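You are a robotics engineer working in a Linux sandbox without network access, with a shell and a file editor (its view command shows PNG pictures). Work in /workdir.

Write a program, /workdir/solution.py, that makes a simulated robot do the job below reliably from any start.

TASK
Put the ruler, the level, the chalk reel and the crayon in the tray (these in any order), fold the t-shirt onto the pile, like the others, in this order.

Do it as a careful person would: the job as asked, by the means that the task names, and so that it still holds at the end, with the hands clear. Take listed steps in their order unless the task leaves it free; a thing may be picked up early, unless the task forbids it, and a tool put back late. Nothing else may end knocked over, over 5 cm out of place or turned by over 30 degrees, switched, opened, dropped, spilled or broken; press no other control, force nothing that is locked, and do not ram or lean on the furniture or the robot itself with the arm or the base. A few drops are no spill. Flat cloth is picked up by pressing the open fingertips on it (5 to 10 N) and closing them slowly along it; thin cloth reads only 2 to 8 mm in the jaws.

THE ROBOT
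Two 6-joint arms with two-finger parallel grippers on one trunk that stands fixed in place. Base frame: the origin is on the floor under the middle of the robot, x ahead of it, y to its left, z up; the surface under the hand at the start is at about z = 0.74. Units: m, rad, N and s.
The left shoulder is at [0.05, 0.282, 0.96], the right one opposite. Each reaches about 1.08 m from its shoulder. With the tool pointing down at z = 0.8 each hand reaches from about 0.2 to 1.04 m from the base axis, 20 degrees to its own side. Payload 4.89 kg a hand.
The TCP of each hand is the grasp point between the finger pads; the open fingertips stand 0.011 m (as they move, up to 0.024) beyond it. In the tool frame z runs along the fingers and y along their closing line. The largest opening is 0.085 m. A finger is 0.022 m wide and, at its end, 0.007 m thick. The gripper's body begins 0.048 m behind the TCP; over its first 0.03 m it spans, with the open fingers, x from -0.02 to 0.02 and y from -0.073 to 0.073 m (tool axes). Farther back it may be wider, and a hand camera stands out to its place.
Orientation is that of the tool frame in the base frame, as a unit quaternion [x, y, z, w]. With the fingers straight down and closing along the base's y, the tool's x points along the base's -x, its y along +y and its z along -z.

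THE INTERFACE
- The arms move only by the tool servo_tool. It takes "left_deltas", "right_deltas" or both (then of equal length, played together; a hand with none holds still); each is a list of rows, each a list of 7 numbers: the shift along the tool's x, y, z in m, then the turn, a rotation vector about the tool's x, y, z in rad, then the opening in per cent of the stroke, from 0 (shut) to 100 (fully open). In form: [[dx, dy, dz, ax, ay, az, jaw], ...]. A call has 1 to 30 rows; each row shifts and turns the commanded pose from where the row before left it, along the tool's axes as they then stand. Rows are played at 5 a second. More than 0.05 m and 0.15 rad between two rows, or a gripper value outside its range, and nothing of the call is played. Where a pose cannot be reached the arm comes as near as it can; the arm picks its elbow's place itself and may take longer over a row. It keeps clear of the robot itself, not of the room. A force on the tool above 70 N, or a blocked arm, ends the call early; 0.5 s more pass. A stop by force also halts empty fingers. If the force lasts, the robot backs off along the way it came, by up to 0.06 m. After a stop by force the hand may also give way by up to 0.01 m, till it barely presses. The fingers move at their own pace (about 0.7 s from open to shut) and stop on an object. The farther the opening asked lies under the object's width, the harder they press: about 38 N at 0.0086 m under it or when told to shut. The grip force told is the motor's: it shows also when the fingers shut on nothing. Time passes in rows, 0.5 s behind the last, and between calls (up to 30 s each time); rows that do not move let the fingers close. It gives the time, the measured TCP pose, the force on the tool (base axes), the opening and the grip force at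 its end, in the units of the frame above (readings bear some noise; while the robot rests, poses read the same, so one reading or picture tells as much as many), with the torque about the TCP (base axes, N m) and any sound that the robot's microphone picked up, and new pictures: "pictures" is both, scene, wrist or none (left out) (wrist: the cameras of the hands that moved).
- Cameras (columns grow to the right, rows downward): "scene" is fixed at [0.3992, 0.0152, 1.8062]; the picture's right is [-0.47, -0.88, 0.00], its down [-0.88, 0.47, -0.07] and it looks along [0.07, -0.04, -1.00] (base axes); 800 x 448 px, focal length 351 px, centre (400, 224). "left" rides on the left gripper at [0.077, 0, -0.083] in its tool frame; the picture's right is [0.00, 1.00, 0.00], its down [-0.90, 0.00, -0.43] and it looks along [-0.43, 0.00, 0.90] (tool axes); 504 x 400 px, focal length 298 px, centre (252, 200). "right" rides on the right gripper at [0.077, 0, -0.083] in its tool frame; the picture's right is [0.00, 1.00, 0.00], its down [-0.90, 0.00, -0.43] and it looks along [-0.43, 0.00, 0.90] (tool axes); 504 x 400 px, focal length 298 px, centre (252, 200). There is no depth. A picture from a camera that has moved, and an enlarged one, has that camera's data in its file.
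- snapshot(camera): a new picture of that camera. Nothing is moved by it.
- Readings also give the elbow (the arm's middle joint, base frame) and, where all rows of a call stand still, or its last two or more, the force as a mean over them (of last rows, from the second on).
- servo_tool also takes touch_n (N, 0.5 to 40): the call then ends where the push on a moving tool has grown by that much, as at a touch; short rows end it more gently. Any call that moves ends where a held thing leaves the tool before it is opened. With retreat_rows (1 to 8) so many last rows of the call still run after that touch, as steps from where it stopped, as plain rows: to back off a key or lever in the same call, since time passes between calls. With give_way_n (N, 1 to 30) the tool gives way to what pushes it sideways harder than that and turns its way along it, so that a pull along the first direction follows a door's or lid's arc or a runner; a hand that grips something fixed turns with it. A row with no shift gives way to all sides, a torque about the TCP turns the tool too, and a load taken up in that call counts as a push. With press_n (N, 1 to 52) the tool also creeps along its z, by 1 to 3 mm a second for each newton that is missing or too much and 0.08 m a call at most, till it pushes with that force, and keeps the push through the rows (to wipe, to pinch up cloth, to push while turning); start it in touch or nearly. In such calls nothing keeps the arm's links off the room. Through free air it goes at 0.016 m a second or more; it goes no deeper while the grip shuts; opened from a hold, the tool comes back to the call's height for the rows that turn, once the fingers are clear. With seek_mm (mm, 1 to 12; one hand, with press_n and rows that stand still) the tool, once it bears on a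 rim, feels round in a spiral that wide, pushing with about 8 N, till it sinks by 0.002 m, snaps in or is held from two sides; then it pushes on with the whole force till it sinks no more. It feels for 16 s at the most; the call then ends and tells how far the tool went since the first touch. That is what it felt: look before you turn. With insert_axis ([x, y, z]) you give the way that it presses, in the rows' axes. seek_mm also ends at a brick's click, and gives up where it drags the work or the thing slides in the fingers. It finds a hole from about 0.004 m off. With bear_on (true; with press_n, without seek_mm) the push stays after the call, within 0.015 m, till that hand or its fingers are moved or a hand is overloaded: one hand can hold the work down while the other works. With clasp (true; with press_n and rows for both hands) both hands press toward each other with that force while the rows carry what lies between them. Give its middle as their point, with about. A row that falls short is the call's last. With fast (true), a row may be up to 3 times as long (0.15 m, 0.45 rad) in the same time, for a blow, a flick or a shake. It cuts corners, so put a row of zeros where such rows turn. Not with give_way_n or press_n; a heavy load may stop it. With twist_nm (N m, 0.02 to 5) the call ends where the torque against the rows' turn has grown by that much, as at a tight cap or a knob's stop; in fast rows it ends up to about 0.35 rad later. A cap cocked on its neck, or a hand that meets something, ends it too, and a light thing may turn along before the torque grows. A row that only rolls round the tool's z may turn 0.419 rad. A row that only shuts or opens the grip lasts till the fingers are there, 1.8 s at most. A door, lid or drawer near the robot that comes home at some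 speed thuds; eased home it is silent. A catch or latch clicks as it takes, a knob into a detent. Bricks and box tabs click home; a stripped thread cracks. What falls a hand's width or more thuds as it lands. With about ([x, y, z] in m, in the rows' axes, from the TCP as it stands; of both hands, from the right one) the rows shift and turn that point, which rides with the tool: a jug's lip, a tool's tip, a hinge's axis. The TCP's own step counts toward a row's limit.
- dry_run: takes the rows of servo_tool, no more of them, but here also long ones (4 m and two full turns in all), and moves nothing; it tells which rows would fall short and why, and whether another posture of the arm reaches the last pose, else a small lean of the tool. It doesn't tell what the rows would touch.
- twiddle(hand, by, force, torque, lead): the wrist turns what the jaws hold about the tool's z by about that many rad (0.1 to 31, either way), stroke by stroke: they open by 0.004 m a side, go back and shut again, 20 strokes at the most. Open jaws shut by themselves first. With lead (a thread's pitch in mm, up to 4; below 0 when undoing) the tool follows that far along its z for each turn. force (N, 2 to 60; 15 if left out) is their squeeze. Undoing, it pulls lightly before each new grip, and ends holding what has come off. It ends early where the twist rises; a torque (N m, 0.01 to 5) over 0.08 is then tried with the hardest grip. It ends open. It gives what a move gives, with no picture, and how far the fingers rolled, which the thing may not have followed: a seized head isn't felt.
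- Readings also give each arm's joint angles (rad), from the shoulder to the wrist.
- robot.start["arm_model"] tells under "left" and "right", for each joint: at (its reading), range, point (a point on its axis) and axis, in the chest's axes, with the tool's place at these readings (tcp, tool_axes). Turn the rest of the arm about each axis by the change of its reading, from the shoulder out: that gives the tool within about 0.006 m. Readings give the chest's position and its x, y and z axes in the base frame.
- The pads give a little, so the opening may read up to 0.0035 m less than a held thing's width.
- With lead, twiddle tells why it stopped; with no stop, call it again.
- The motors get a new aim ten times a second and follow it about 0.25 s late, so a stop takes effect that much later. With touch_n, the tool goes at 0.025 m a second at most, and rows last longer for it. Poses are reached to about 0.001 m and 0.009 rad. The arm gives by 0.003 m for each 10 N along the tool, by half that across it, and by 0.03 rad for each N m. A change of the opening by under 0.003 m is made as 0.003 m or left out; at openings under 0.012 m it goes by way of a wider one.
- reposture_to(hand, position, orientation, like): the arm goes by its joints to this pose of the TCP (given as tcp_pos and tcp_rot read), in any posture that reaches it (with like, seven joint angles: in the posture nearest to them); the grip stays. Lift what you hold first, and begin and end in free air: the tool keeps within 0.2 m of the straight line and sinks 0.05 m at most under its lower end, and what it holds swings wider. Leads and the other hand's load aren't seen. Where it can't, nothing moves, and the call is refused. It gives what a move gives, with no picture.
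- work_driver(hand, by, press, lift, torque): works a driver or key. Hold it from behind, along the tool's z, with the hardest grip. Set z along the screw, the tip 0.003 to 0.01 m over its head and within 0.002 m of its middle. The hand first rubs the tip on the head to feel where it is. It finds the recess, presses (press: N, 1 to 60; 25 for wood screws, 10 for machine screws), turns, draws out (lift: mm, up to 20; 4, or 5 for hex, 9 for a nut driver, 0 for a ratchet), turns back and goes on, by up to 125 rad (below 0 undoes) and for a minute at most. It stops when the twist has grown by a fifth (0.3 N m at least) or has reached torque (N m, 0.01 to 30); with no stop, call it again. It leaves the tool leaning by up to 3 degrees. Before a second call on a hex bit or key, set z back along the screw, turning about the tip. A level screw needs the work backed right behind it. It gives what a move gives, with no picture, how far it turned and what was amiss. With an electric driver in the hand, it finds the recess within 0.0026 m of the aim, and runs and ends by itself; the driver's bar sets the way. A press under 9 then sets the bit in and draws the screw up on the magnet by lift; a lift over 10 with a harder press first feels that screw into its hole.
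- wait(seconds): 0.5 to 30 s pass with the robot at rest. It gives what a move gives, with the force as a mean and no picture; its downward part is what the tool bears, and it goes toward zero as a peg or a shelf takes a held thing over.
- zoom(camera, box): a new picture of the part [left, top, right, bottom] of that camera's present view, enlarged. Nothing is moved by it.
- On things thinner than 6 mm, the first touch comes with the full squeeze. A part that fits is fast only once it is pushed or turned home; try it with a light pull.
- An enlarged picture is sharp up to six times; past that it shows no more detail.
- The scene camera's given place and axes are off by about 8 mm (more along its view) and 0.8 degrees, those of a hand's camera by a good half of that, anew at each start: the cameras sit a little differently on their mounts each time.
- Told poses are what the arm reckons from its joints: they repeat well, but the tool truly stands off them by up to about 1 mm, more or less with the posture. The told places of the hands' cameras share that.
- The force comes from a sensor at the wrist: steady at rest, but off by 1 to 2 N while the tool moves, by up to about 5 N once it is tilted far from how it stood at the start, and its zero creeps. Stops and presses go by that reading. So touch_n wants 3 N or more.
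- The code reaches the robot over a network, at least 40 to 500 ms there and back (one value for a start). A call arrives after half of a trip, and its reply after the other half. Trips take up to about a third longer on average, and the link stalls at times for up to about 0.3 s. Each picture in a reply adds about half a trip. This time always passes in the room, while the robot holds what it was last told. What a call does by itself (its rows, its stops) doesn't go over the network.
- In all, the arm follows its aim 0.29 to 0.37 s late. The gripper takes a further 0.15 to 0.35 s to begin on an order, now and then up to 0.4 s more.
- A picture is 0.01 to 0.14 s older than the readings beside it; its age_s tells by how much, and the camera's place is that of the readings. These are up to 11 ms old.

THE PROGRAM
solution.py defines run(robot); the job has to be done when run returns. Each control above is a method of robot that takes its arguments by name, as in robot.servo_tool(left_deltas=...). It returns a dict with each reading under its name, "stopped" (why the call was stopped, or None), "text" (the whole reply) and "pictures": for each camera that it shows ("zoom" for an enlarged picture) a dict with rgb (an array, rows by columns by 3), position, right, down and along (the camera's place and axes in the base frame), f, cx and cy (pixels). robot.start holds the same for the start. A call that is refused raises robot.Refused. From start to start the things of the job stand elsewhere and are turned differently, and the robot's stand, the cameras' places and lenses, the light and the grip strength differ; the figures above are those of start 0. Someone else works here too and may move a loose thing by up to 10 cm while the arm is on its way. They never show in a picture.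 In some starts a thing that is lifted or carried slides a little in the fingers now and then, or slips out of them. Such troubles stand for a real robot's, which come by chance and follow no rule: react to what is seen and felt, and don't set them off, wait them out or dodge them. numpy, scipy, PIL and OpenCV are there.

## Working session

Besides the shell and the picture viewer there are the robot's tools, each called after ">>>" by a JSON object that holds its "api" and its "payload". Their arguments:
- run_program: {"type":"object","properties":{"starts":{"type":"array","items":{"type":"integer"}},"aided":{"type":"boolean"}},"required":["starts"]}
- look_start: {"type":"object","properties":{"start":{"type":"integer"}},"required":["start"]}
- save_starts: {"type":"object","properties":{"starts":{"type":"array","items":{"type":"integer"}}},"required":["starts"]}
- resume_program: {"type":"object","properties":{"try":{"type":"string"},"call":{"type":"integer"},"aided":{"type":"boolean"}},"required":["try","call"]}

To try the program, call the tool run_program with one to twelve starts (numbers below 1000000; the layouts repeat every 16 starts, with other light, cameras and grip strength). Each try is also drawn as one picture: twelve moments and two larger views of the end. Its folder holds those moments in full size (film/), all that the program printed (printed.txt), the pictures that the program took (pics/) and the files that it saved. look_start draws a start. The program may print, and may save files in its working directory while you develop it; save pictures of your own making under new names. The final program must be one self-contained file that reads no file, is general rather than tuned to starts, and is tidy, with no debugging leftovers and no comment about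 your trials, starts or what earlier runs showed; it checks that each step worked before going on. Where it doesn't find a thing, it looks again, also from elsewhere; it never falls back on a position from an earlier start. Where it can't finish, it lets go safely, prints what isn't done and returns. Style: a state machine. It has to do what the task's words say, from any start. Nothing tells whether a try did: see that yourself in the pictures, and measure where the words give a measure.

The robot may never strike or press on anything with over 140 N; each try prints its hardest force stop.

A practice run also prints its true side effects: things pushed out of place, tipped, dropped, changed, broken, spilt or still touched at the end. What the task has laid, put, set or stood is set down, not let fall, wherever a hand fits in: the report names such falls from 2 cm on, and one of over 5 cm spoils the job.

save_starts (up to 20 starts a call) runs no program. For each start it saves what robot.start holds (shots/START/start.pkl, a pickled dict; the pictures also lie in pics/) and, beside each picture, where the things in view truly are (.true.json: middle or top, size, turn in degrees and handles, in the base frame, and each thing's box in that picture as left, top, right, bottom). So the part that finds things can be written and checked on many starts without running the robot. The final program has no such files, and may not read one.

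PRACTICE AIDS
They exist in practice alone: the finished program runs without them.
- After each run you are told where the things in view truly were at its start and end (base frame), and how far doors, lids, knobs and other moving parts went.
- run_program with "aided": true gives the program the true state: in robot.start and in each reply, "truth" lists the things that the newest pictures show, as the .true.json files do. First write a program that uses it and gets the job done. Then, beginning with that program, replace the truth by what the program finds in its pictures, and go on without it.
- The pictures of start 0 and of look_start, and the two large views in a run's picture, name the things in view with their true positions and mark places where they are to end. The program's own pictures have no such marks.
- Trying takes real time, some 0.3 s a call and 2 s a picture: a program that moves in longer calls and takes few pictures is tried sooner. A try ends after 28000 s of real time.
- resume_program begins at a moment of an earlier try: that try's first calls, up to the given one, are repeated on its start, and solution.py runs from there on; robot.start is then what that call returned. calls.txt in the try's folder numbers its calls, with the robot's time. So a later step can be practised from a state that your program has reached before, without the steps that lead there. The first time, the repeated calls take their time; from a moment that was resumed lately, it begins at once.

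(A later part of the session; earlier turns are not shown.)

```bash
cd /workdir && wc -l src/*.py && cat src/a_base.py src/b_see.py
```

```text
   90 src/a_base.py
  156 src/b_see.py
   53 src/c_fit.py
  177 src/d_arms.py
  149 src/e_tools.py
  300 src/f_shirt.py
  925 total
"""Put the four tools in the tray, then fold the t-shirt and lay it on the pile.

Lengths are in metres and angles in degrees.  Heights called `h` are those of the
fingertips over the table.
"""
from collections import namedtuple
from itertools import combinations

import cv2
import numpy as np
from scipy.spatial.transform import Rotation

HANDS = LEFT, RIGHT = "left", "right"
TABLE_Z = 0.74
ARM_AXIS = {LEFT: np.array([0.06, 0.42]), RIGHT: np.array([0.06, -0.42])}
CAMERA_ON_TOOL = np.array([0.077, 0.0, -0.083])
STROKE = 0.085

Kind = namedtuple("Kind", "colour length width height")
TOOLS = {
    "chalk reel": Kind("grey", 0.080, 0.052, 0.030),
    "level": Kind("green", 0.100, 0.032, 0.018),
    "ruler": Kind("yellow", 0.120, 0.022, 0.020),
    "crayon": Kind("orange", 0.110, 0.016, 0.016),
}
TRAY = Kind("red", 0.200, 0.170, 0.040)


class Trouble(Exception):
    """A step could not be done."""


# ---------------------------------------------------------------- geometry

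def unit(angle):
    return np.array([np.cos(np.radians(angle)), np.sin(np.radians(angle))])


def heading(vector):
    return float(np.degrees(np.arctan2(vector[1], vector[0])))


def nearest_turn(angle, to, period=180):
    """The angle, changed by whole periods, that lies nearest to another."""
    return to + (angle - to + period / 2) % period - period / 2


class Frame:
    """Axes u and v on the table, v to the left of u."""

    def __init__(self, origin, yaw):
        self.origin, self.yaw = np.array(origin, float), float(yaw)
        self.axes = np.array([unit(yaw), unit(yaw + 90)])

    def __call__(self, u, v):
        return self.origin + np.stack(np.broadcast_arrays(u, v), -1) @ self.axes

    def local(self, points):
        return (np.asarray(points) - self.origin) @ self.axes.T

    def moved(self, u, v, turn=0.0):
        return Frame(self(u, v), self.yaw + turn)


class Box(Frame):
    """A rectangle about its middle, with its length along u."""

    def __init__(self, origin, yaw, length, width):
        super().__init__(origin, yaw)
        self.length, self.width = length, width

    @classmethod
    def around(cls, points):
        middle, (a, b), yaw = cv2.minAreaRect(np.float32(points) * 1000)
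        return cls(np.divide(middle, 1000), nearest_turn(yaw + 90 * (b > a), 0),
                   max(a, b) / 1000, min(a, b) / 1000)

    @classmethod
    def along_spread(cls, points):
        """The box of a rounded shape, along the way that it spreads most."""
        frame = Frame(points.mean(0), nearest_turn(heading(np.linalg.eigh(np.cov(points.T))[1][:, 1]), 0))
        return cls(frame.origin, frame.yaw, *np.ptp(frame.local(points), axis=0))

    def corners(self):
        return self(np.array([1, 1, -1, -1]) * self.length / 2, np.array([1, -1, -1, 1]) * self.width / 2)

    def holds(self, points, margin=0.0):
        return bool((np.abs(self.local(points)) <= [self.length / 2 + margin, self.width / 2 + margin]).all())


# ------------------------------------------------------------------ vision

WORKPLACE = Box((0.6, -0.25), 0, 0.66, 1.5)  # the part of the table in front of the robot


def disc(size):
    return cv2.getStructuringElement(cv2.MORPH_ELLIPSE, (int(size) | 1, int(size) | 1))


def opened(mask, size):
    return cv2.morphologyEx(mask.astype(np.uint8), cv2.MORPH_OPEN, disc(size))


def blobs(mask, most=12):
    """The largest connected parts of a mask, with their holes filled."""
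    outlines, _ = cv2.findContours(mask.astype(np.uint8), cv2.RETR_EXTERNAL, cv2.CHAIN_APPROX_NONE)
    return [cv2.drawContours(np.zeros(mask.shape, np.uint8), [outline], -1, 1, -1)
            for outline in sorted(outlines, key=cv2.contourArea, reverse=True)[:most] if len(outline) > 8]


def filled(mask):
    return sum(blobs(mask, 40), np.zeros(mask.shape, np.uint8))


class View:
    """A wrist picture, its pixels sorted by their colour relative to the table's."""

    # name: (range of the hue's angle, range of the distance from the table's colour)
    COLOURS = {
        "red": ((-24, 25), (0.36, 9)),
        "orange": ((-70, -33), (0.36, 9)),
        "yellow": ((-107, -82), (0.36, 9)),
        "green": ((168, 250), (0.36, 9)),
        "grey": ((112, 160), (0.18, 0.52)),
        "blue": ((122, 155), (0.46, 9)),
        "table": ((-180, 180), (0, 0.16)),
    }
    # Where the left one of the open fingers shows, in parts of the picture.
    FINGER = np.array([[0, 0.79], [0.13, 0.70], [0.22, 0.575], [0.34, 0.575], [0.345, 0.76],
                       [0.28, 0.94], [0.5, 0.94], [0.5, 1], [0, 1]])

    def __init__(self, picture, table_tint=(0.22, -0.22), offset=(0.0, 0.0, 0.0)):
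        self.axes = np.array([picture["right"], picture["down"], picture["along"]], float)
        self.position = np.asarray(picture["position"]) + offset
        self.focal, self.centre = picture["f"], np.array([picture["cx"], picture["cy"]]) - 0.5
        rgb = cv2.GaussianBlur(picture["rgb"].astype(np.float32), (0, 0), 0.8) + 4
        tint = np.log(rgb[..., ::2] / rgb[..., 1:2])
        places = self.on_plane(np.argwhere(np.ones(rgb.shape[:2]))[:, ::-1], 0).reshape(tint.shape)
        brown = (abs(tint - [0.23, -0.22]) < [0.15, 0.17]).all(-1) & (rgb[..., 1] > 45)
        brown &= (abs(places - WORKPLACE.origin) < (WORKPLACE.length / 2, WORKPLACE.width / 2)).all(-1)
        self.table_tint = np.median(tint[brown], 0) if brown.mean() > 0.04 else table_tint
        tint -= self.table_tint
        # Where the red channel is overexposed, the blue one alone tells orange from yellow.
        glare = (rgb[..., 0] > 248) & (tint[..., 1] < -0.14)
        tint[glare] = np.where(tint[glare][:, 1:] > -0.48, (0.35, -0.35), (-0.05, -0.7))
        self.hue = np.degrees(np.arctan2(tint[..., 1], tint[..., 0]))
        self.strength = np.linalg.norm(tint, axis=-1)
        self.clear = np.zeros(brown.shape, np.uint8)
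        self.clear[1:-1, 1:-1] = 1
        for side in (self.FINGER, [1, 0] + self.FINGER * [-1, 1]):
            cv2.fillPoly(self.clear, [np.int32(side * brown.shape[::-1])], 0)

    def mask(self, colour):
        (first, last), (least, most) = self.COLOURS[colour]
        return self.clear & ((self.hue - first) % 360 <= last - first) & (least <= self.strength) & (self.strength < most)

    def ground(self):
        return self.mask("table") | self.mask("red") | self.mask("blue")

    def on_plane(self, pixels, h):
        rays = np.c_[(pixels - self.centre) / self.focal, np.ones(len(pixels))] @ self.axes
        return self.position[:2] + rays[:, :2] * ((TABLE_Z + h - self.position[2]) / rays[:, 2:])

    def sample(self, mask, points, h):
        """The mask's values at a grid of points on a level plane."""
        seen = (np.dstack([points, np.full(points.shape[:2], TABLE_Z + h)]) - self.position) @ self.axes.T
        pixels = np.float32(self.centre + self.focal * seen[..., :2] / np.maximum(seen[..., 2:], 1e-3))
        return cv2.remap(np.float32(mask), pixels[..., 0], pixels[..., 1], cv2.INTER_LINEAR)

    def table_ends(self, frame):
        """How far the table is seen to go on along a frame's u."""
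        steps = np.arange(0, 0.6, 0.004)
        points = frame(steps[None, :], np.linspace(-0.06, 0.06, 9)[:, None])
        ground = cv2.morphologyEx(self.ground(), cv2.MORPH_CLOSE, disc(5))
        return steps[np.argmin(np.r_[np.median(self.sample(ground, points, 0), axis=0)[:-1] > 0.5, False])]

    def find(self, kind, whole=True):
        """The box of the thing of this kind, if the picture shows all of it (or else a good part)."""
        per_metre = self.focal / (self.position[2] - TABLE_Z)
        mask = self.mask(kind.colour)
        if kind.colour == "orange":  # where yellow meets red, it looks orange too
            mask &= ~cv2.dilate(opened(self.mask("yellow"), 3), disc(9))
        parts = blobs(opened(filled(mask), min(0.35 * kind.width, 0.018) * per_metre))
        ground = self.ground()
        if kind.colour == "orange":  # its label may part it in two
            parts += [one | other for one, other in combinations(parts[:6], 2)]
        best, least = None, 1.0
        shortfall = (0.025, 0.012) if whole else (0.7 * kind.length, 0.7 * kind.width)
        for part in parts:
            pixels = np.argwhere(part)[:, ::-1]
            hull = cv2.fillConvexPoly(np.zeros_like(part), cv2.convexHull(np.int32(pixels)), 1)
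            rim = cv2.dilate(hull, disc(5)) > 0
            around = (cv2.dilate(hull, disc(0.02 * per_metre + 7)) > 0) & ~rim
            points = self.on_plane(pixels, kind.height * (1.0 if kind is TRAY else 0.6))
            box = Box.along_spread(points) if kind.colour == "grey" else Box.around(points)
            excess = np.array([box.length - kind.length, box.width - kind.width])
            misfit = np.max(np.maximum(excess / (0.025, 0.018), -excess / shortfall))
            box.share, box.ground = mask[hull > 0].mean(), ground[around].mean()  #dev
            if misfit < least and self.clear[rim].all() == whole and ground[around].mean() > (0.35 if whole else 0.25):
                best, least = box, misfit
        return best


class Cloth:
    """A patch of blue cloth as a map over a frame, with rows along u and columns along v."""

    CELL = 0.002

    def __init__(self, views, frame, h, reach=(0.4, 0.5), near=None):
        self.frame = frame
        self.us, self.vs = (np.arange(-half, half, self.CELL) for half in reach)
        points = frame(self.us[:, None], self.vs[None, :])
        seen = sum(view.sample(view.clear, points, h) for view in views)
        blue = sum(view.sample(view.mask("blue"), points, h) for view in views) / np.maximum(seen, 0.5)
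        whole = filled(blue > 0.5)
        cores = blobs(opened(whole, 0.06 / self.CELL))
        if not cores:
            raise Trouble("no cloth is in view")
        core = cores[0] if near is None else min(
            cores, key=lambda part: np.linalg.norm(points[part > 0] - near, axis=1).mean())
        self.mask = blobs(whole & cv2.dilate(core, disc(0.05 / self.CELL)))[0] > 0
        self.points = points[self.mask]
        self.whole = bool(seen[cv2.dilate(np.uint8(self.mask), disc(3)) > 0].min() > 0.5)
        self.print = np.float32(1 - np.minimum(blue, 1)) * cv2.erode(np.uint8(self.mask), disc(7)) * (seen > 0.9)

    def across(self, u, band=0.015):
        """The right and left edge (v) at a place along u."""
        return self._edges(self.mask[abs(self.us - u) <= band], self.vs)

    def along(self, v, band=0.015):
        """The near and far edge (u) at a place along v."""
        return self._edges(self.mask.T[abs(self.vs - v) <= band], self.us)

    def _edges(self, lines, places):
        lines = lines[lines.any(1)]
        if not len(lines):
            raise Trouble("the cloth is not where it should be")
        return np.median([places[lines.argmax(1)] - self.CELL / 2,
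                          places[::-1][lines[:, ::-1].argmax(1)] + self.CELL / 2], axis=1)

    def extent(self):
        """The least and the greatest u and v."""
        local = self.frame.local(self.points)
        return np.percentile(local, 0.05, axis=0), np.percentile(local, 99.95, axis=0)
```

```bash
cd /workdir && cat src/c_fit.py src/d_arms.py
```

```text
def fit_flat_shirt(views, near):
    """The flat shirt, mapped over a frame at the middle of its hem with u toward the collar."""
    shirt = Cloth(views, Frame(near, 0), 0.003, (0.6, 0.6))
    for _ in range(3):
        (hem, _), (collar, _) = shirt.extent()
        us = hem + np.linspace(0.12, 0.45, 8) * (collar - hem)
        slope, middle = np.polyfit(us, [shirt.across(u).mean() for u in us], 1)
        u = (hem + collar) / 2
        shirt = Cloth(views, shirt.frame.moved(u, middle + slope * u, heading((1, slope))), 0.003, (0.46, 0.5))
    return shirt


def fit_folded(views, frame, h):
    """The box of a folded shirt, from its fold to its collar, square to its long sides."""
    for _ in range(3):
        cloth = Cloth(views, frame, h, (0.34, 0.34), frame.origin)
        (fold, _), (collar, _) = cloth.extent()
        us = fold + np.linspace(0.12, 0.78, 10) * (collar - fold)
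        sides = np.array([cloth.across(u) for u in us])
        slope, middle = np.polyfit(us, sides.mean(1), 1)
        width = np.median(np.diff(sides))
        fold = np.median([cloth.along(middle + v * width)[0] for v in np.linspace(-0.35, 0.35, 7)])
        u = (fold + collar) / 2
        frame = frame.moved(u, middle + slope * u, heading((1, slope)))
    return Box(frame.origin, frame.yaw, collar - fold, width), cloth


class Print:
    """The print on the shirt's chest, by which the chest is found again."""

    def __init__(self, shirt):
        rows, columns = np.nonzero(opened(shirt.print > 0.5, 3))
        if len(rows) < 300:
            raise Trouble("the shirt's front is not in view")
        rows, columns = (slice(max(0, k.min() - 6), k.max() + 7) for k in (rows, columns))
        self.pattern = cv2.GaussianBlur(shirt.print, (0, 0), 1.5)[rows, columns]
        self.pattern = self.pattern - self.pattern.mean()
        self.pattern /= (self.pattern ** 2).sum()
        self.corner = np.array([shirt.us[rows.start], shirt.vs[columns.start]])

    def locate(self, cloth, turn=24):
        """The flat shirt's frame as it has moved with the chest, and how well the print fits there."""
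        picture = cv2.GaussianBlur(cloth.print, (0, 0), 1.5)
        middle = np.array([len(cloth.vs), len(cloth.us)]) / 2
        best = (-1.0, None)
        for angle in np.arange(-turn, turn + 0.1, 0.5):
            turned = cv2.warpAffine(picture, cv2.getRotationMatrix2D(tuple(middle), -angle, 1), picture.shape[::-1])
            _, score, _, (column, row) = cv2.minMaxLoc(cv2.matchTemplate(turned, self.pattern, cv2.TM_CCORR))
            if score > best[0]:
                best = score, cloth.frame.moved(0, 0, angle).moved(*([cloth.us[row], cloth.vs[column]] - self.corner))
        return best[1], best[0]


# ------------------------------------------------------------------ motion

# The place of the shut fingertips, the tool's turn about the vertical, the opening in per cent,
# the way and angle by which the fingers point off the vertical, and how far (0 to 1) a lean that
# the reach calls for may tilt the fingers' closing line.
Pose = namedtuple("Pose", "xy h yaw jaw lean free", defaults=(100.0, (0.0, 0.0), 1.0))
TIP = 0.024
# How far from its arm's axis a hand reaches at these outward leans, on the table and 0.55 over it.
REACH_LEANS = (-40, 0, 15, 25, 35, 45, 55, 65, 75)
REACH = np.array([[0.700, 0.892, 0.962, 1.005, 1.040, 1.062, 1.078, 1.088, 1.090],
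                  [0.450, 0.640, 0.740, 0.810, 0.870, 0.930, 0.972, 1.010, 1.035]])


def orientation(yaw, lean):
    tilt = Rotation.from_rotvec(np.radians([lean[1], -lean[0], 0.0]))
    return (tilt * Rotation.from_euler("z", yaw, degrees=True)).as_matrix() @ np.diag([-1.0, 1.0, -1.0])


def tcp_of(hand, pose):
    """The TCP's place and axes for a pose, leaning out when it is far and in when it is close."""
    away = np.asarray(pose.xy) - ARM_AXIS[hand]
    distance = np.linalg.norm(away)
    radial, lean = away / distance, np.array(pose.lean, float)
    least = np.interp(distance, REACH[0] + (REACH[1] - REACH[0]) * (pose.h / 0.55) ** 2, REACH_LEANS)
    most = (distance - 0.305 + 0.25 * min(pose.h, 0.15)) / 0.0048
    missing = np.clip(lean @ radial, least, max(least, most)) - lean @ radial
    square = unit(pose.yaw) * np.sign(unit(pose.yaw) @ radial)
    way = pose.free * radial + (1 - pose.free) * square
    lean += way * np.clip(missing / max(0.45, way @ radial), -35, 75)
    axes = orientation(pose.yaw, lean)
    return np.r_[pose.xy, TABLE_Z + pose.h] - TIP * axes[:, 2], axes


def turn_between(axes, other):
    return Rotation.from_matrix(axes.T @ other).as_rotvec()


class Arms:
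    """Moves the hands through poses and takes their pictures."""

    REST = {LEFT: Pose((0.45, 0.45), 0.30, -90), RIGHT: Pose((0.48, -0.55), 0.34, 0)}

    def __init__(self, robot):
        self.robot, self.reading = robot, robot.start
        self.aim = {hand: Pose((0, 0), 0, 0) for hand in HANDS}
        self.table_tint = {hand: (0.22, -0.22) for hand in HANDS}
        self.camera_error = {hand: np.zeros(2) for hand in HANDS}

    def tcp(self, hand):
        return np.array(self.reading[hand + "_tcp_pos"]), Rotation.from_quat(self.reading[hand + "_tcp_rot"]).as_matrix()

    def pose(self, hand):
        place, axes = self.tcp(hand)
        tip, way = place + TIP * axes[:, 2], axes[:, 2]
        lean = unit(heading(way)) * np.degrees(np.arccos(np.clip(-way[2], -1, 1)))
        yaw = heading(-(orientation(0, -lean) @ orientation(0, (0, 0)) @ axes)[:, 0])
        return self.aim[hand]._replace(xy=tip[:2], h=tip[2] - TABLE_Z, lean=lean,
                                       yaw=nearest_turn(yaw, self.aim[hand].yaw, 360))

    def opening(self, hand):
        return self.reading[hand + "_opening"]

    def servo(self, rows, **options):
        """Play rows, and tell whether the call was taken.  A refused call may still have moved the arms."""
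        try:
            self.reading = self.robot.servo_tool(**{hand + "_deltas": rows[hand] for hand in rows}, **options)
            log_call(self, rows, options)  #dev
            return True
        except self.robot.Refused:
            import traceback; log("REFUSED", traceback.format_exc()[-200:])  #dev
            self.reading = self.robot.wait(seconds=0.5)
            log_call(self, rows, options)  #dev
            return False

    def grip(self, hands, *openings, **options):
        rows = [[0, 0, 0, 0, 0, 0, float(jaw)] for jaw in openings]
        if not self.servo(dict.fromkeys(hands, rows), **options):
            self.servo(dict.fromkeys(hands, rows[-1:]), **options)
        for hand in hands:
            self.aim[hand] = self.aim[hand]._replace(jaw=openings[-1])

    def go(self, ways, step=0.045, **options):
        """Take each hand through its list of poses.  Returns why the move was stopped, if it was."""
        path, at, stalls = self.path(ways, step), 0, 0
        for hand in ways:
            self.aim[hand] = ways[hand][-1]
        while True:
            part = path[at:at + 30]
            self.servo({hand: self.rows(hand, [point[hand] for point in part]) for hand in ways}, **options)
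            if self.reading["stopped"]:
                return self.reading["stopped"]
            misses = [max(self.miss(hand, *point[hand][:2]) for hand in ways) for point in part]
            if misses[-1] < 0.012:
                at += len(part)
                if at == len(path):
                    return None
            else:
                at, stalls = min(at + int(np.argmin(misses)) + 1, len(path) - 1), stalls + 1
                if stalls > 4:
                    raise Trouble("an arm cannot reach its place")

    def path(self, ways, step):
        """Points (place, axes, opening) for the hands, one row apart."""
        path, last = [], {hand: self.pose(hand) for hand in ways}
        for poses in zip(*ways.values()):
            legs = [(hand, last[hand], pose) for hand, pose in zip(ways, poses)]
            count = 1
            for hand, start, end in legs:
                (place, axes), (goal, goal_axes) = tcp_of(hand, start), tcp_of(hand, end._replace(yaw=start.yaw))
                turn = np.hypot(np.radians(end.yaw - start.yaw), np.linalg.norm(turn_between(axes, goal_axes)))
                count = max(count, int(np.ceil(max(np.linalg.norm(goal - place) / step, turn / 0.125))))
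            for share in np.arange(1, count + 1) / count:
                path.append({hand: (*tcp_of(hand, Pose(*((1 - share) * np.asarray(a) + share * np.asarray(b)
                                                         for a, b in zip(start, end)))), end.jaw)
                             for hand, start, end in legs})
            last = dict(zip(ways, poses))
        return path

    def rows(self, hand, points):
        (place, axes), rows = self.tcp(hand), []
        for goal, goal_axes, jaw in points:
            shift, turn = axes.T @ (goal - place), turn_between(axes, goal_axes)
            shift, turn = shift / max(1, np.linalg.norm(shift) / 0.0495), turn / max(1, np.linalg.norm(turn) / 0.148)
            rows.append([*map(float, shift), *map(float, turn), float(jaw)])
            place, axes = place + axes @ shift, axes @ Rotation.from_rotvec(turn).as_matrix()
        return rows

    def miss(self, hand, goal, goal_axes):
        place, axes = self.tcp(hand)
        return max(np.linalg.norm(goal - place), 0.1 * np.linalg.norm(turn_between(axes, goal_axes)))

    def move(self, ways, step=0.045):
        """Like go, for moves that nothing should stop."""
        stopped = self.go(ways, step)
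        if stopped:
            raise Trouble(f"a move was stopped: {stopped}")

    def rise(self, hands, h):
        self.move({hand: [self.pose(hand)._replace(h=max(h, self.pose(hand).h))] for hand in hands})

    def release(self):
        """Set down whatever the hands hold, and raise them clear."""
        shut = [hand for hand in HANDS if self.aim[hand].jaw == 0]
        if shut:
            self.go({hand: [self.pose(hand)._replace(h=min(0.06, self.pose(hand).h))] for hand in shut}, 0.03)
            self.go({hand: [self.pose(hand)._replace(h=0.006)] for hand in shut}, touch_n=4)
            self.grip(shut, min(100, 100 * (max(map(self.opening, shut)) + 0.02) / STROKE))
        self.go({hand: [self.pose(hand)._replace(h=max(0.15, self.pose(hand).h))] for hand in HANDS}, 0.03)

    def view(self, hand):
        picture = self.robot.snapshot(camera=hand)["pictures"][hand]
        error = Frame((0, 0), self.pose(hand).yaw)(*self.camera_error[hand])
        view = View(picture, self.table_tint[hand], -np.r_[error, 0])
        self.table_tint[hand] = view.table_tint
        return view

    def look(self, hand, xy, height, yaw=0.0):
        """A picture from straight above a place, with the other hand out of the way."""
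        lean = -12.5 * unit(yaw)
        axes = orientation(yaw, lean)
        tip = np.r_[xy, height] - axes @ (CAMERA_ON_TOOL - [0, 0, TIP])
        self.move({**{other: [pose] for other, pose in self.REST.items()}, hand: [Pose(tip[:2], tip[2], yaw, 100, lean)]})
        return self.view(hand)

    def calibrate(self, hand, xy, height, measure):
        """Measure a box from two opposite sides, which shows how the camera sits off its place."""
        first, second = (measure(self.look(hand, xy, height, yaw)) for yaw in (85, -95))
        if first is None or second is None:
            return None
        error = Frame((0, 0), 85).local(first.origin - second.origin) / 2
        if np.linalg.norm(error) > 0.02:
            return None
        self.camera_error[hand] += error
        return Box((first.origin + second.origin) / 2, (first.yaw + nearest_turn(second.yaw, first.yaw)) / 2,
                   (first.length + second.length) / 2, (first.width + second.width) / 2)
```

```bash
cd /workdir && cat src/e_tools.py
```

```text
# --------------------------------------------------------------------- job

class ToolStates:
    """The states that put the tools in the tray, with the left hand."""

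    LOOKOUTS = [(0.44, 0.17), (0.62, 0.17), (0.42, 0.40), (0.42, -0.08), (0.62, 0.40), (0.62, -0.08), (0.80, 0.15)]
    GRIP_H, CARRY_H, FLOOR = 0.004, 0.06, 0.004
    MOST_TRIES = 5

    def __init__(self, arms):
        self.arms = arms
        self.tray, self.places, self.stowed = None, {}, []
        self.tries = dict.fromkeys(TOOLS, 0)
        self.name = self.held = None

    def note(self, view):
        """Keep the places of the tools in this picture, and return their names."""
        found = {name: view.find(kind) for name, kind in TOOLS.items()}
        found = {name: box for name, box in found.items() if box}
        self.places.update(found)
        return set(found)

    def search(self, kind, first=()):
        """Look from one place after another until a thing of this kind is seen."""
        for xy in [*first, *self.LOOKOUTS]:
            for _ in range(2):
                view = self.arms.look(LEFT, np.clip(xy, (0.34, -0.12), (0.82, 0.55)), 0.52)
                self.note(view)
                box, part = view.find(kind), view.find(kind, whole=False)
                if box:
                    return box
                if not part:
                    break
                xy = part.origin
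        return None

    def find_tray(self):
        for _ in range(3):
            rough = self.search(TRAY)
            self.tray = rough and self.arms.calibrate(LEFT, rough.origin, 0.42, lambda view: view.find(TRAY))
            if self.tray:
                log("tray", self.tray, self.arms.camera_error[LEFT])  #dev
                return self.choose_tool
        raise Trouble("the tray is not to be seen")

    def choose_tool(self):
        waiting = [name for name in TOOLS if name not in self.stowed]
        if not waiting:
            return None
        self.name = waiting[0]
        self.tries[self.name] += 1
        if self.tries[self.name] > self.MOST_TRIES:
            raise Trouble(f"the {self.name} could not be put in the tray")
        if self.name not in self.places and not self.search(TOOLS[self.name], [self.arms.pose(LEFT).xy]):
            return self.choose_tool
        return self.take_tool

    def take_tool(self):
        arms, kind, box = self.arms, TOOLS[self.name], self.places.pop(self.name)
        for _ in range(3):
            yaw = nearest_turn(box.yaw, -40)
            arms.move({LEFT: [Pose(box.origin + 0.02 * unit(yaw), 0.15, yaw)]})
            last, box = box, arms.view(LEFT).find(kind)
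            if box is None:
                return self.choose_tool
            if np.linalg.norm(box.origin - last.origin) < 0.02 and abs(nearest_turn(box.yaw - last.yaw, 0)) < 12:
                break
        log(self.name, box)  #dev
        grip = Pose(box.origin, self.GRIP_H, nearest_turn(box.yaw, yaw), 100 * (box.width + 0.016) / STROKE, free=0.5)
        grip = grip._replace(jaw=min(grip.jaw, 100))
        arms.move({LEFT: [grip._replace(h=0.08), grip._replace(h=0.045)]})
        if arms.go({LEFT: [grip]}, touch_n=5) and arms.pose(LEFT).h > self.GRIP_H + 0.006:
            arms.rise([LEFT], 0.12)
            return self.choose_tool
        arms.grip([LEFT], 0)
        if not -0.012 < arms.opening(LEFT) - kind.width < 0.008:
            return self.drop_try
        self.held = arms.pose(LEFT)
        return self.stow_tool

    def drop_try(self):
        """Open the hand where it is, and start over with this tool."""
        self.arms.grip([LEFT], min(100, 100 * (self.arms.opening(LEFT) + 0.016) / STROKE))
        self.arms.rise([LEFT], 0.15)
        self.held = None
        return self.check_tray

    def slot(self):
        """The tool's place in the tray.  The tools lie side by side, with room for a finger between
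        them; the two widest are staggered instead."""
        edge = 0.022 - TRAY.length / 2
        for (name, kind), gap, stagger in zip(TOOLS.items(), (0.006, 0.014, 0.014, 0), (0.026, -0.02, 0, 0)):
            if name == self.name:
                return self.tray.moved(edge + kind.width / 2, stagger, 90)
            edge += kind.width + gap

    def stow_tool(self):
        arms, slot, held = self.arms, self.slot(), self.held
        yaw = nearest_turn(slot.yaw, np.clip(held.yaw, -60, -20))
        lean = Frame((0, 0), yaw - held.yaw)(*held.lean)
        above = Pose(slot.origin, held.h + self.CARRY_H, yaw, 0, lean)
        if arms.go({LEFT: [held._replace(h=above.h), above]}, 0.035):
            return self.drop_try if arms.opening(LEFT) < 0.004 else self.stow_tool_again
        lowest = None
        for shift in [(0, 0), (0, 0.006), (0, -0.006), (0.014, 0), (-0.014, 0), None]:
            if arms.opening(LEFT) < 0.004:
                return self.drop_try
            place = above._replace(xy=slot(*(shift or lowest[1])))
            if shift != (0, 0):
                arms.go({LEFT: [arms.pose(LEFT)._replace(h=above.h), place]})
            arms.go({LEFT: [place._replace(h=held.h - 0.004)]}, 0.005, touch_n=4)
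            height = arms.pose(LEFT).h - held.h - self.FLOOR
            log("set down", self.name, shift, round(height, 4))  #dev
            lowest = min(lowest or (height, shift), (height, shift or (0, 0)))
            if height < 0.011:
                break
        if arms.opening(LEFT) >= 0.004:
            self.stowed.append(self.name)
        arms.grip([LEFT], 100 * (arms.opening(LEFT) + 0.0095) / STROKE)
        arms.rise([LEFT], 0.12)
        self.held = None
        return self.check_tray

    def stow_tool_again(self):
        self.tries[self.name] += 1
        if self.tries[self.name] > self.MOST_TRIES:
            raise Trouble(f"the {self.name} could not be carried to the tray")
        self.held = self.held._replace(xy=self.arms.pose(LEFT).xy)
        return self.stow_tool

    def check_tray(self):
        """See where the tray now stands, and that what was put in it lies there."""
        view = self.arms.look(LEFT, self.tray.origin, 0.42)
        seen = self.note(view)
        tray = view.find(TRAY) or self.search(TRAY, [self.tray.origin])
        if tray is None:
            raise Trouble("the tray is not to be seen")
        self.tray = Box(tray.origin, nearest_turn(tray.yaw, self.tray.yaw), tray.length, tray.width)
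        for name in list(self.stowed):
            log("  check", name, name in seen and self.tray.local(self.places[name].origin).round(3))  #dev
            if name not in seen:
                self.places.pop(name, None)
                self.search(TOOLS[name], [self.tray.origin - (0.1, 0)])
            box = self.places.get(name)
            if box and not self.tray.holds(box(np.array([-0.5, 0.5]) * TOOLS[name].length, 0), -0.002):
                self.stowed.remove(name)
        return self.choose_tool
```

```bash
cd /workdir && cat src/f_shirt.py
```

```text
class ShirtStates:
    """The states that fold the shirt onto the pile.

    The shirt is folded in half on the table.  Then both its sides are folded under in one hold, as
    it is laid on the pile.  That takes two hands, and the left arm cannot reach the pile, so the
    tray is slid out of the way and the pile is slid nearer.  Both are slid back at the end.
    """

    PILE_H, FOLDED_H = 0.04, 0.02
    COVER = 0.004       # by which the upper half is made longer, to cover the hem
    BEND = 0.010        # the cloth that the bend of a side's fold takes up
    DRIFT = 0.027       # by which the cloth that is laid follows the hands
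    GAP = 0.025         # between the pile and the half-folded shirt
    LEFTMOST = 0.24     # the y up to which the half-folded shirt's middle suits both arms
    GOOD_FIT = 0.7
    MOST_TRIES = 3

    def __init__(self, arms, tools):
        self.arms, self.tools = arms, tools
        self.shirt = self.print = self.place = self.chest = None
        self.tray = self.pile = self.pile_home = self.pile_print = None
        self.collar = self.fold = self.lower_half = self.sleeve_y = self.twist = 0.0
        self.pile_h = self.PILE_H
        self.tries = {"half": 0, "sides": 0}
        self.undone = {"the t-shirt is not folded neatly on the pile": True}

    def count_try(self, step):
        self.tries[step] += 1
        if self.tries[step] > self.MOST_TRIES:
            raise Trouble("the shirt could not be folded")

    # ---- handling cloth

    def pinch(self, poses, jaw, force, least):
        """Pinch up the cloth at a pose for each hand.  Tells whether each holds at least so much."""
        arms = self.arms
        arms.move({hand: [pose._replace(h=pose.h + 0.08, jaw=jaw), pose._replace(jaw=jaw)] for hand, pose in poses.items()})
        arms.grip(poses, *[jaw] * 5, press_n=force)
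        arms.grip(poses, *np.linspace(jaw, 16, 4)[1:], 0, 0, press_n=force)
        if all(least[hand] < arms.opening(hand) < 0.02 for hand in poses):
            return True
        self.let_go()
        return False

    def let_go(self):
        self.arms.grip(HANDS, 28)
        self.arms.move({hand: [self.arms.pose(hand)._replace(h=self.arms.pose(hand).h + 0.08)] for hand in HANDS}, 0.03)

    def carry(self, step, *legs):
        """Take the cloth through pairs of poses, leg by leg.  Should a hand lose it, it is set down."""
        for leg in legs:
            stopped = self.arms.go({hand: [line[hand] for line in leg] for hand in HANDS}, step)
            if stopped or min(map(self.arms.opening, HANDS)) < 0.0006:
                self.arms.release()
                return False
        return True

    def look_at_half(self):
        return self.arms.look(LEFT, self.place(0.18, -0.04), 0.62)

    def look_at_pile(self, frame):
        return self.arms.look(RIGHT, frame(0, 0.02), 0.58, -90)

    # ---- moving the tray and the pile

    def see_tray(self):
        for height in (0.42, 0.52, 0.6):
            view = self.arms.look(LEFT, self.tray.origin, height, -90)
            whole = view.find(TRAY)
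            box = whole or view.find(TRAY, whole=False)
            if box:
                self.tray = Frame(box.origin, nearest_turn(box.yaw, self.tray.yaw))
            if whole:
                log("tray", self.tray)  #dev
                return
        raise Trouble("the tray is not to be seen")

    def slide_tray(self, way, step):
        """Take the tray by its near wall and slide it through these frames."""
        def pose(frame, h=TRAY.height - 0.014, jaw=0):
            return Pose(frame(0.003 - TRAY.length / 2, 0), h, frame.yaw - 90, jaw)

        arms = self.arms
        for _ in range(4):
            self.see_tray()
            if np.linalg.norm(self.tray.origin - way[-1].origin) < 0.015 and abs(self.tray.yaw - way[-1].yaw) < 6:
                return
            arms.move({LEFT: [pose(self.tray, 0.12, 24), pose(self.tray, 0.06, 24)]})
            if not arms.go({LEFT: [pose(self.tray, jaw=24)]}, touch_n=5):
                arms.grip([LEFT], 0)
                arms.go({LEFT: [pose(frame) for frame in way]}, step)
                self.tray = Frame(arms.pose(LEFT).xy, arms.pose(LEFT).yaw + 90).moved(TRAY.length / 2, 0)
                arms.grip([LEFT], 24)
            arms.rise([LEFT], 0.12)
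        raise Trouble("the tray could not be slid to its place")

    def see_pile(self):
        """Find the pile again by the print on its top, and return the picture."""
        for shift in (0, 0.12, -0.12):
            guess = self.pile.moved(0, shift)
            view = self.look_at_pile(guess)
            frame, fit = self.pile_print.locate(Cloth([view], guess, self.pile_h, (0.3, 0.3), guess.origin))
            log("pile now", frame, round(fit, 2), self.pile)  #dev
            if fit > self.GOOD_FIT:
                self.pile = Box(frame.origin, frame.yaw, self.pile.length, self.pile.width)
                return view
        raise Trouble("the pile is not to be seen")

    def slide_pile(self, goal):
        """Push the pile sideways to a frame, with the right hand's open fingers upright against its edge."""
        def pose(frame, v, h=-0.008):
            frame = frame.moved(0, 0, -self.twist)
            return Pose(frame(0, side * v), h, frame.yaw - 90)

        arms, touching = self.arms, self.pile.width / 2 + 0.008
        view = self.see_pile()
        for _ in range(4):
            way = self.pile.local(goal.origin)[1]
            if abs(way) < 0.016:
                return view
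            side, outline = -np.sign(way), Cloth([view], self.pile, 0.025, (0.3, 0.3), self.pile.origin)
            clear = 0.028 + max((side * outline.across(u)).max() for u in (-0.05, 0.05))
            arms.move({RIGHT: [pose(self.pile, clear, 0.13), pose(self.pile, clear, 0.06)]})
            pushed = not arms.go({RIGHT: [pose(self.pile, clear)]}, touch_n=6)
            if pushed:
                arms.go({RIGHT: [pose(self.pile, touching + 0.005)]}, 0.008)
                arms.go({RIGHT: [pose(goal, touching)]}, 0.025)
                reached = Frame(arms.pose(RIGHT).xy, goal.yaw).moved(0, -side * touching)
                self.pile = Box(reached.origin, reached.yaw, self.pile.length, self.pile.width)
                arms.go({RIGHT: [pose(reached, touching + 0.025)]}, 0.025)
            arms.rise([RIGHT], 0.13)
            view = self.see_pile()
            if pushed and abs(way) > 0.1:
                self.twist = np.clip(self.twist + self.pile.yaw - goal.yaw, -5, 5)
        raise Trouble("the pile could not be slid to its place")

    # ---- states

    def find_shirt(self):
        views = [self.arms.look(RIGHT, (0.42, -0.3), 0.6), self.arms.look(RIGHT, (0.70, -0.3), 0.52)]
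        shirt = fit_flat_shirt(views, (0.65, -0.3))
        for places in ((-0.2, 0.1), (-0.05,)):
            if not shirt.whole:
                views += [self.arms.look(RIGHT, shirt.frame(u, 0), 0.55) for u in places]
                shirt = fit_flat_shirt(views, shirt.frame.origin)
        log("shirt", shirt.frame, shirt.whole, np.round(shirt.extent(), 3))  #dev
        if self.shirt and len(shirt.points) < 0.85 * len(self.shirt.points):
            raise Trouble("the shirt no longer lies flat")
        self.shirt, self.print, self.collar = shirt, Print(shirt), shirt.extent()[1][0]
        return self.fold_in_half if self.place else self.find_pile

    def find_pile(self):
        def measure(view):
            box, cloth = fit_folded([view], Frame(guess, 0), 0.025)
            return box if cloth.whole and 0.2 < box.width < 0.36 else None

        guess = self.shirt.frame(-0.19, -0.43)
        for _ in range(3):
            guess = fit_folded([self.arms.look(RIGHT, guess, 0.62)], Frame(guess, 0), 0.025)[0].origin
            self.pile = self.pile_home = self.arms.calibrate(RIGHT, guess, 0.55, measure)
            if self.pile:
                log("pile", self.pile, self.arms.camera_error[RIGHT])  #dev
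                self.pile_print = Print(Cloth([self.arms.view(RIGHT)], self.pile, self.pile_h, (0.3, 0.3), guess))
                return self.make_room
        raise Trouble("the pile is not to be seen")

    def make_room(self):
        """Choose the place for the half-folded shirt at the table's left end, and clear it of the tray."""
        shirt = self.shirt
        bare = Frame((0.68, shirt.frame(0.1, shirt.extent()[1][1] + 0.19)[1]), 0)
        view = self.arms.look(LEFT, bare(0, 0.12), 0.56, -90)
        far, left = bare(view.table_ends(bare.moved(0, 0.08)), view.table_ends(bare.moved(0.08, 0, 90)))
        fold = max(shirt.frame(shirt.extent()[0][0], 0)[0], 0.33)
        self.place = Frame((fold, min(left - 0.25, self.LEFTMOST)), self.pile.yaw)
        log("table", round(far, 3), round(left, 3), "place", self.place)  #dev
        self.tray = self.tools.tray
        self.undone["the tray is not back in its place"] = True
        self.slide_tray([Frame((self.tray.origin[0], bare.origin[1]), 0),
                         Frame((min(fold + 0.45, far - TRAY.length) + TRAY.length / 2, bare.origin[1]), 0)], 0.02)
        return self.fold_in_half

    def fold_in_half(self):
        """Lift the shirt by a line across its middle and lay it down with its lower half beneath."""
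        def line(frame, u, h, spread=0.005, free=1):
            return {hand: Pose(frame(u, side * (half + spread)), h, frame.yaw - 90 * side, 0, free=free)
                    for hand, side in ((LEFT, 1), (RIGHT, -1))}

        self.count_try("half")
        shirt, place = self.shirt, self.place
        fold = self.collar - self.pile.length - self.COVER
        half = np.diff(shirt.across(fold - 0.04))[0] / 2 - 0.021
        self.lower_half, start = fold - shirt.along(0, 0.15)[0], shirt.frame.moved(fold, 0)
        if not any(self.pinch(line(start, 0, 0.004, 0, 0), 40, force, dict.fromkeys(HANDS, least))
                   for force, least in ((8, 0.003), (10, 0.002), (10, 0.001))):
            return self.find_shirt
        if not self.carry(0.04, [line(start, 0, 0.05), line(start.moved(0, 0.12), 0.02, 0.40)], [line(place, 0.41, 0.42)]):
            return self.find_shirt
        if self.carry(0.03, [line(place, 0.40, 0.37), line(place, 0.32, 0.27)], [line(place, 0.06, 0.03), line(place, 0, 0.01)]):
            self.let_go()
        return self.check_half

    def check_half(self):
        middle = self.place.moved(0.18, 0)
        view = self.look_at_half()
        self.chest, fit = self.print.locate(Cloth([view], middle, 0.008, (0.3, 0.2)))
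        half = Cloth([view], self.chest, 0.008, (0.46, 0.39), middle.origin)
        folds = [half.along(v)[0] for v in np.linspace(-0.14, 0.14, 7)]
        log("half", self.chest, round(fit, 2), [np.round(half.along(v), 3) for v in (-0.22, -0.14, 0, 0.14, 0.22)], np.round(half.extent(), 3))  #dev
        self.fold = np.median(folds)
        if fit < self.GOOD_FIT or np.ptp(folds) > 0.05 or abs(self.collar - self.fold - self.pile.length) > 0.05:
            raise Trouble("the shirt does not lie smooth and square after its first fold")
        self.sleeve_y = half.points[:, 1].min()
        return self.fetch_pile

    def fetch_pile(self):
        self.undone["the pile is not back in its place"] = True
        self.slide_pile(Frame((self.pile.origin[0], self.sleeve_y - self.GAP - self.pile.width / 2), self.pile.yaw))
        return self.fold_sides

    def fold_sides(self):
        """Lift the shirt by the line of its right fold, lay its left side on the pile, and the rest back over that."""
        def line(frame, v, h, spread=0.001):
            return {LEFT: Pose(frame(far + spread, v), h, frame.yaw - 180, 0, free=1.4),
                    RIGHT: Pose(frame(near - spread, v), h, frame.yaw, 0, free=1.4)}

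        self.count_try("sides")
        pile, start = self.pile, self.chest.moved(self.fold, 0)
        width, edge, under = pile.width + self.BEND, 0.004 - pile.width / 2, 0.006
        if pile.holds(start(pile.length / 2, edge), 0.05):
            edge, under = edge + 0.012, self.PILE_H + self.FOLDED_H
        near = 0.022
        for far, least in ((self.lower_half - 0.038, 0.0045), (self.lower_half - 0.05, 0.004), (self.lower_half - 0.062, 0.002)):
            if self.pinch(line(start, edge, under, 0), 60, 10, {LEFT: least, RIGHT: least - 0.001}):
                break
        else:
            return self.check_fold
        hang, top = self.shirt.extent()[1][1] - edge, self.PILE_H
        goal = pile.moved((self.fold - self.collar) / 2, self.DRIFT)
        tip = 1.5 * width - hang
        if (self.carry(0.04, [line(start, edge, under + 0.045), line(start, edge + (0.10 if under > 0.01 else -0.10), under + hang - 0.045)],
                       [line(goal, tip - 0.02, top + hang + 0.015)])
                and self.carry(0.03, [line(goal, tip, top + hang - 0.025), line(goal, width / 2, top + width - 0.01)],
                               [line(goal, 0, top + 0.17), line(goal, -width / 2, top + 0.02)])):
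            self.let_go()
        return self.check_fold

    def lies_neatly(self, view):
        """Whether the shirt lies smooth on the pile, with its collar in the middle and nothing sticking out."""
        pile = self.pile
        cloth = Cloth([view], pile, self.PILE_H + self.FOLDED_H / 2, (0.34, 0.34), pile.origin)
        chest, fit = self.print.locate(cloth)
        off = pile.local(chest(self.collar, 0)) - (pile.length / 2, 0)
        log("on pile", "collar off", off, "turn", round(chest.yaw - pile.yaw, 1), "fit", round(fit, 2), "extent", np.round(cloth.extent(), 3))  #dev
        return fit > self.GOOD_FIT and abs(off).max() < 0.025 and abs(chest.yaw - pile.yaw) < 7 and pile.holds(cloth.points, 0.03)

    def check_fold(self):
        view = self.look_at_half()
        grid = self.place(np.linspace(0.03, 0.3, 28)[:, None], np.linspace(-0.2, 0.15, 36)[None, :])
        if view.sample(view.mask("blue"), grid, 0).mean() > 0.2:
            return self.check_half
        view, top = self.look_at_pile(self.pile), self.PILE_H + self.FOLDED_H
        cloth = Cloth([view], self.pile, top, (0.3, 0.3), self.pile.origin)
        if self.lies_neatly(view):
            self.pile_h, self.pile_print = top, Print(cloth)
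            return self.return_tray
        self.chest, fit = self.print.locate(cloth)
        if fit < self.GOOD_FIT:
            raise Trouble("the shirt lies crumpled on the pile")
        return self.fold_sides

    def return_tray(self):
        self.slide_tray([self.tools.tray], 0.004)
        self.undone["the tray is not back in its place"] = False
        return self.return_pile

    def return_pile(self):
        view = self.slide_pile(self.pile_home)
        self.undone["the pile is not back in its place"] = False
        self.undone["the t-shirt is not folded neatly on the pile"] = not self.lies_neatly(view)
        for v, lean, yaw in ((0.27, -35, -90), (-0.27, 35, 90)):  #dev
            self.arms.move({RIGHT: [Pose(self.pile(0, v), 0.25, yaw, 100, (0, lean)), Pose(self.pile(0, v), 0.10, yaw, 100, (0, lean))]}); self.arms.view(RIGHT); self.arms.rise([RIGHT], 0.25)  #dev
        return None


def run(robot):
    arms = Arms(robot)
    tools = ToolStates(arms)
    shirt = ShirtStates(arms, tools)
    try:
        for state in (tools.find_tray, shirt.find_shirt):
            while state:
                log("==", state.__name__)  #dev
                state = state()
            if TOOLS_ONLY: return  #dev
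    except (Trouble, robot.Refused) as trouble:
        print("Stopped:", trouble)
        arms.release()
    undone = [f"the {name} is not in the tray" for name in TOOLS if name not in tools.stowed]
    undone += [text for text, holds in shirt.undone.items() if holds]
    print("Not done: " + "; ".join(undone) if undone else "Done.")
```

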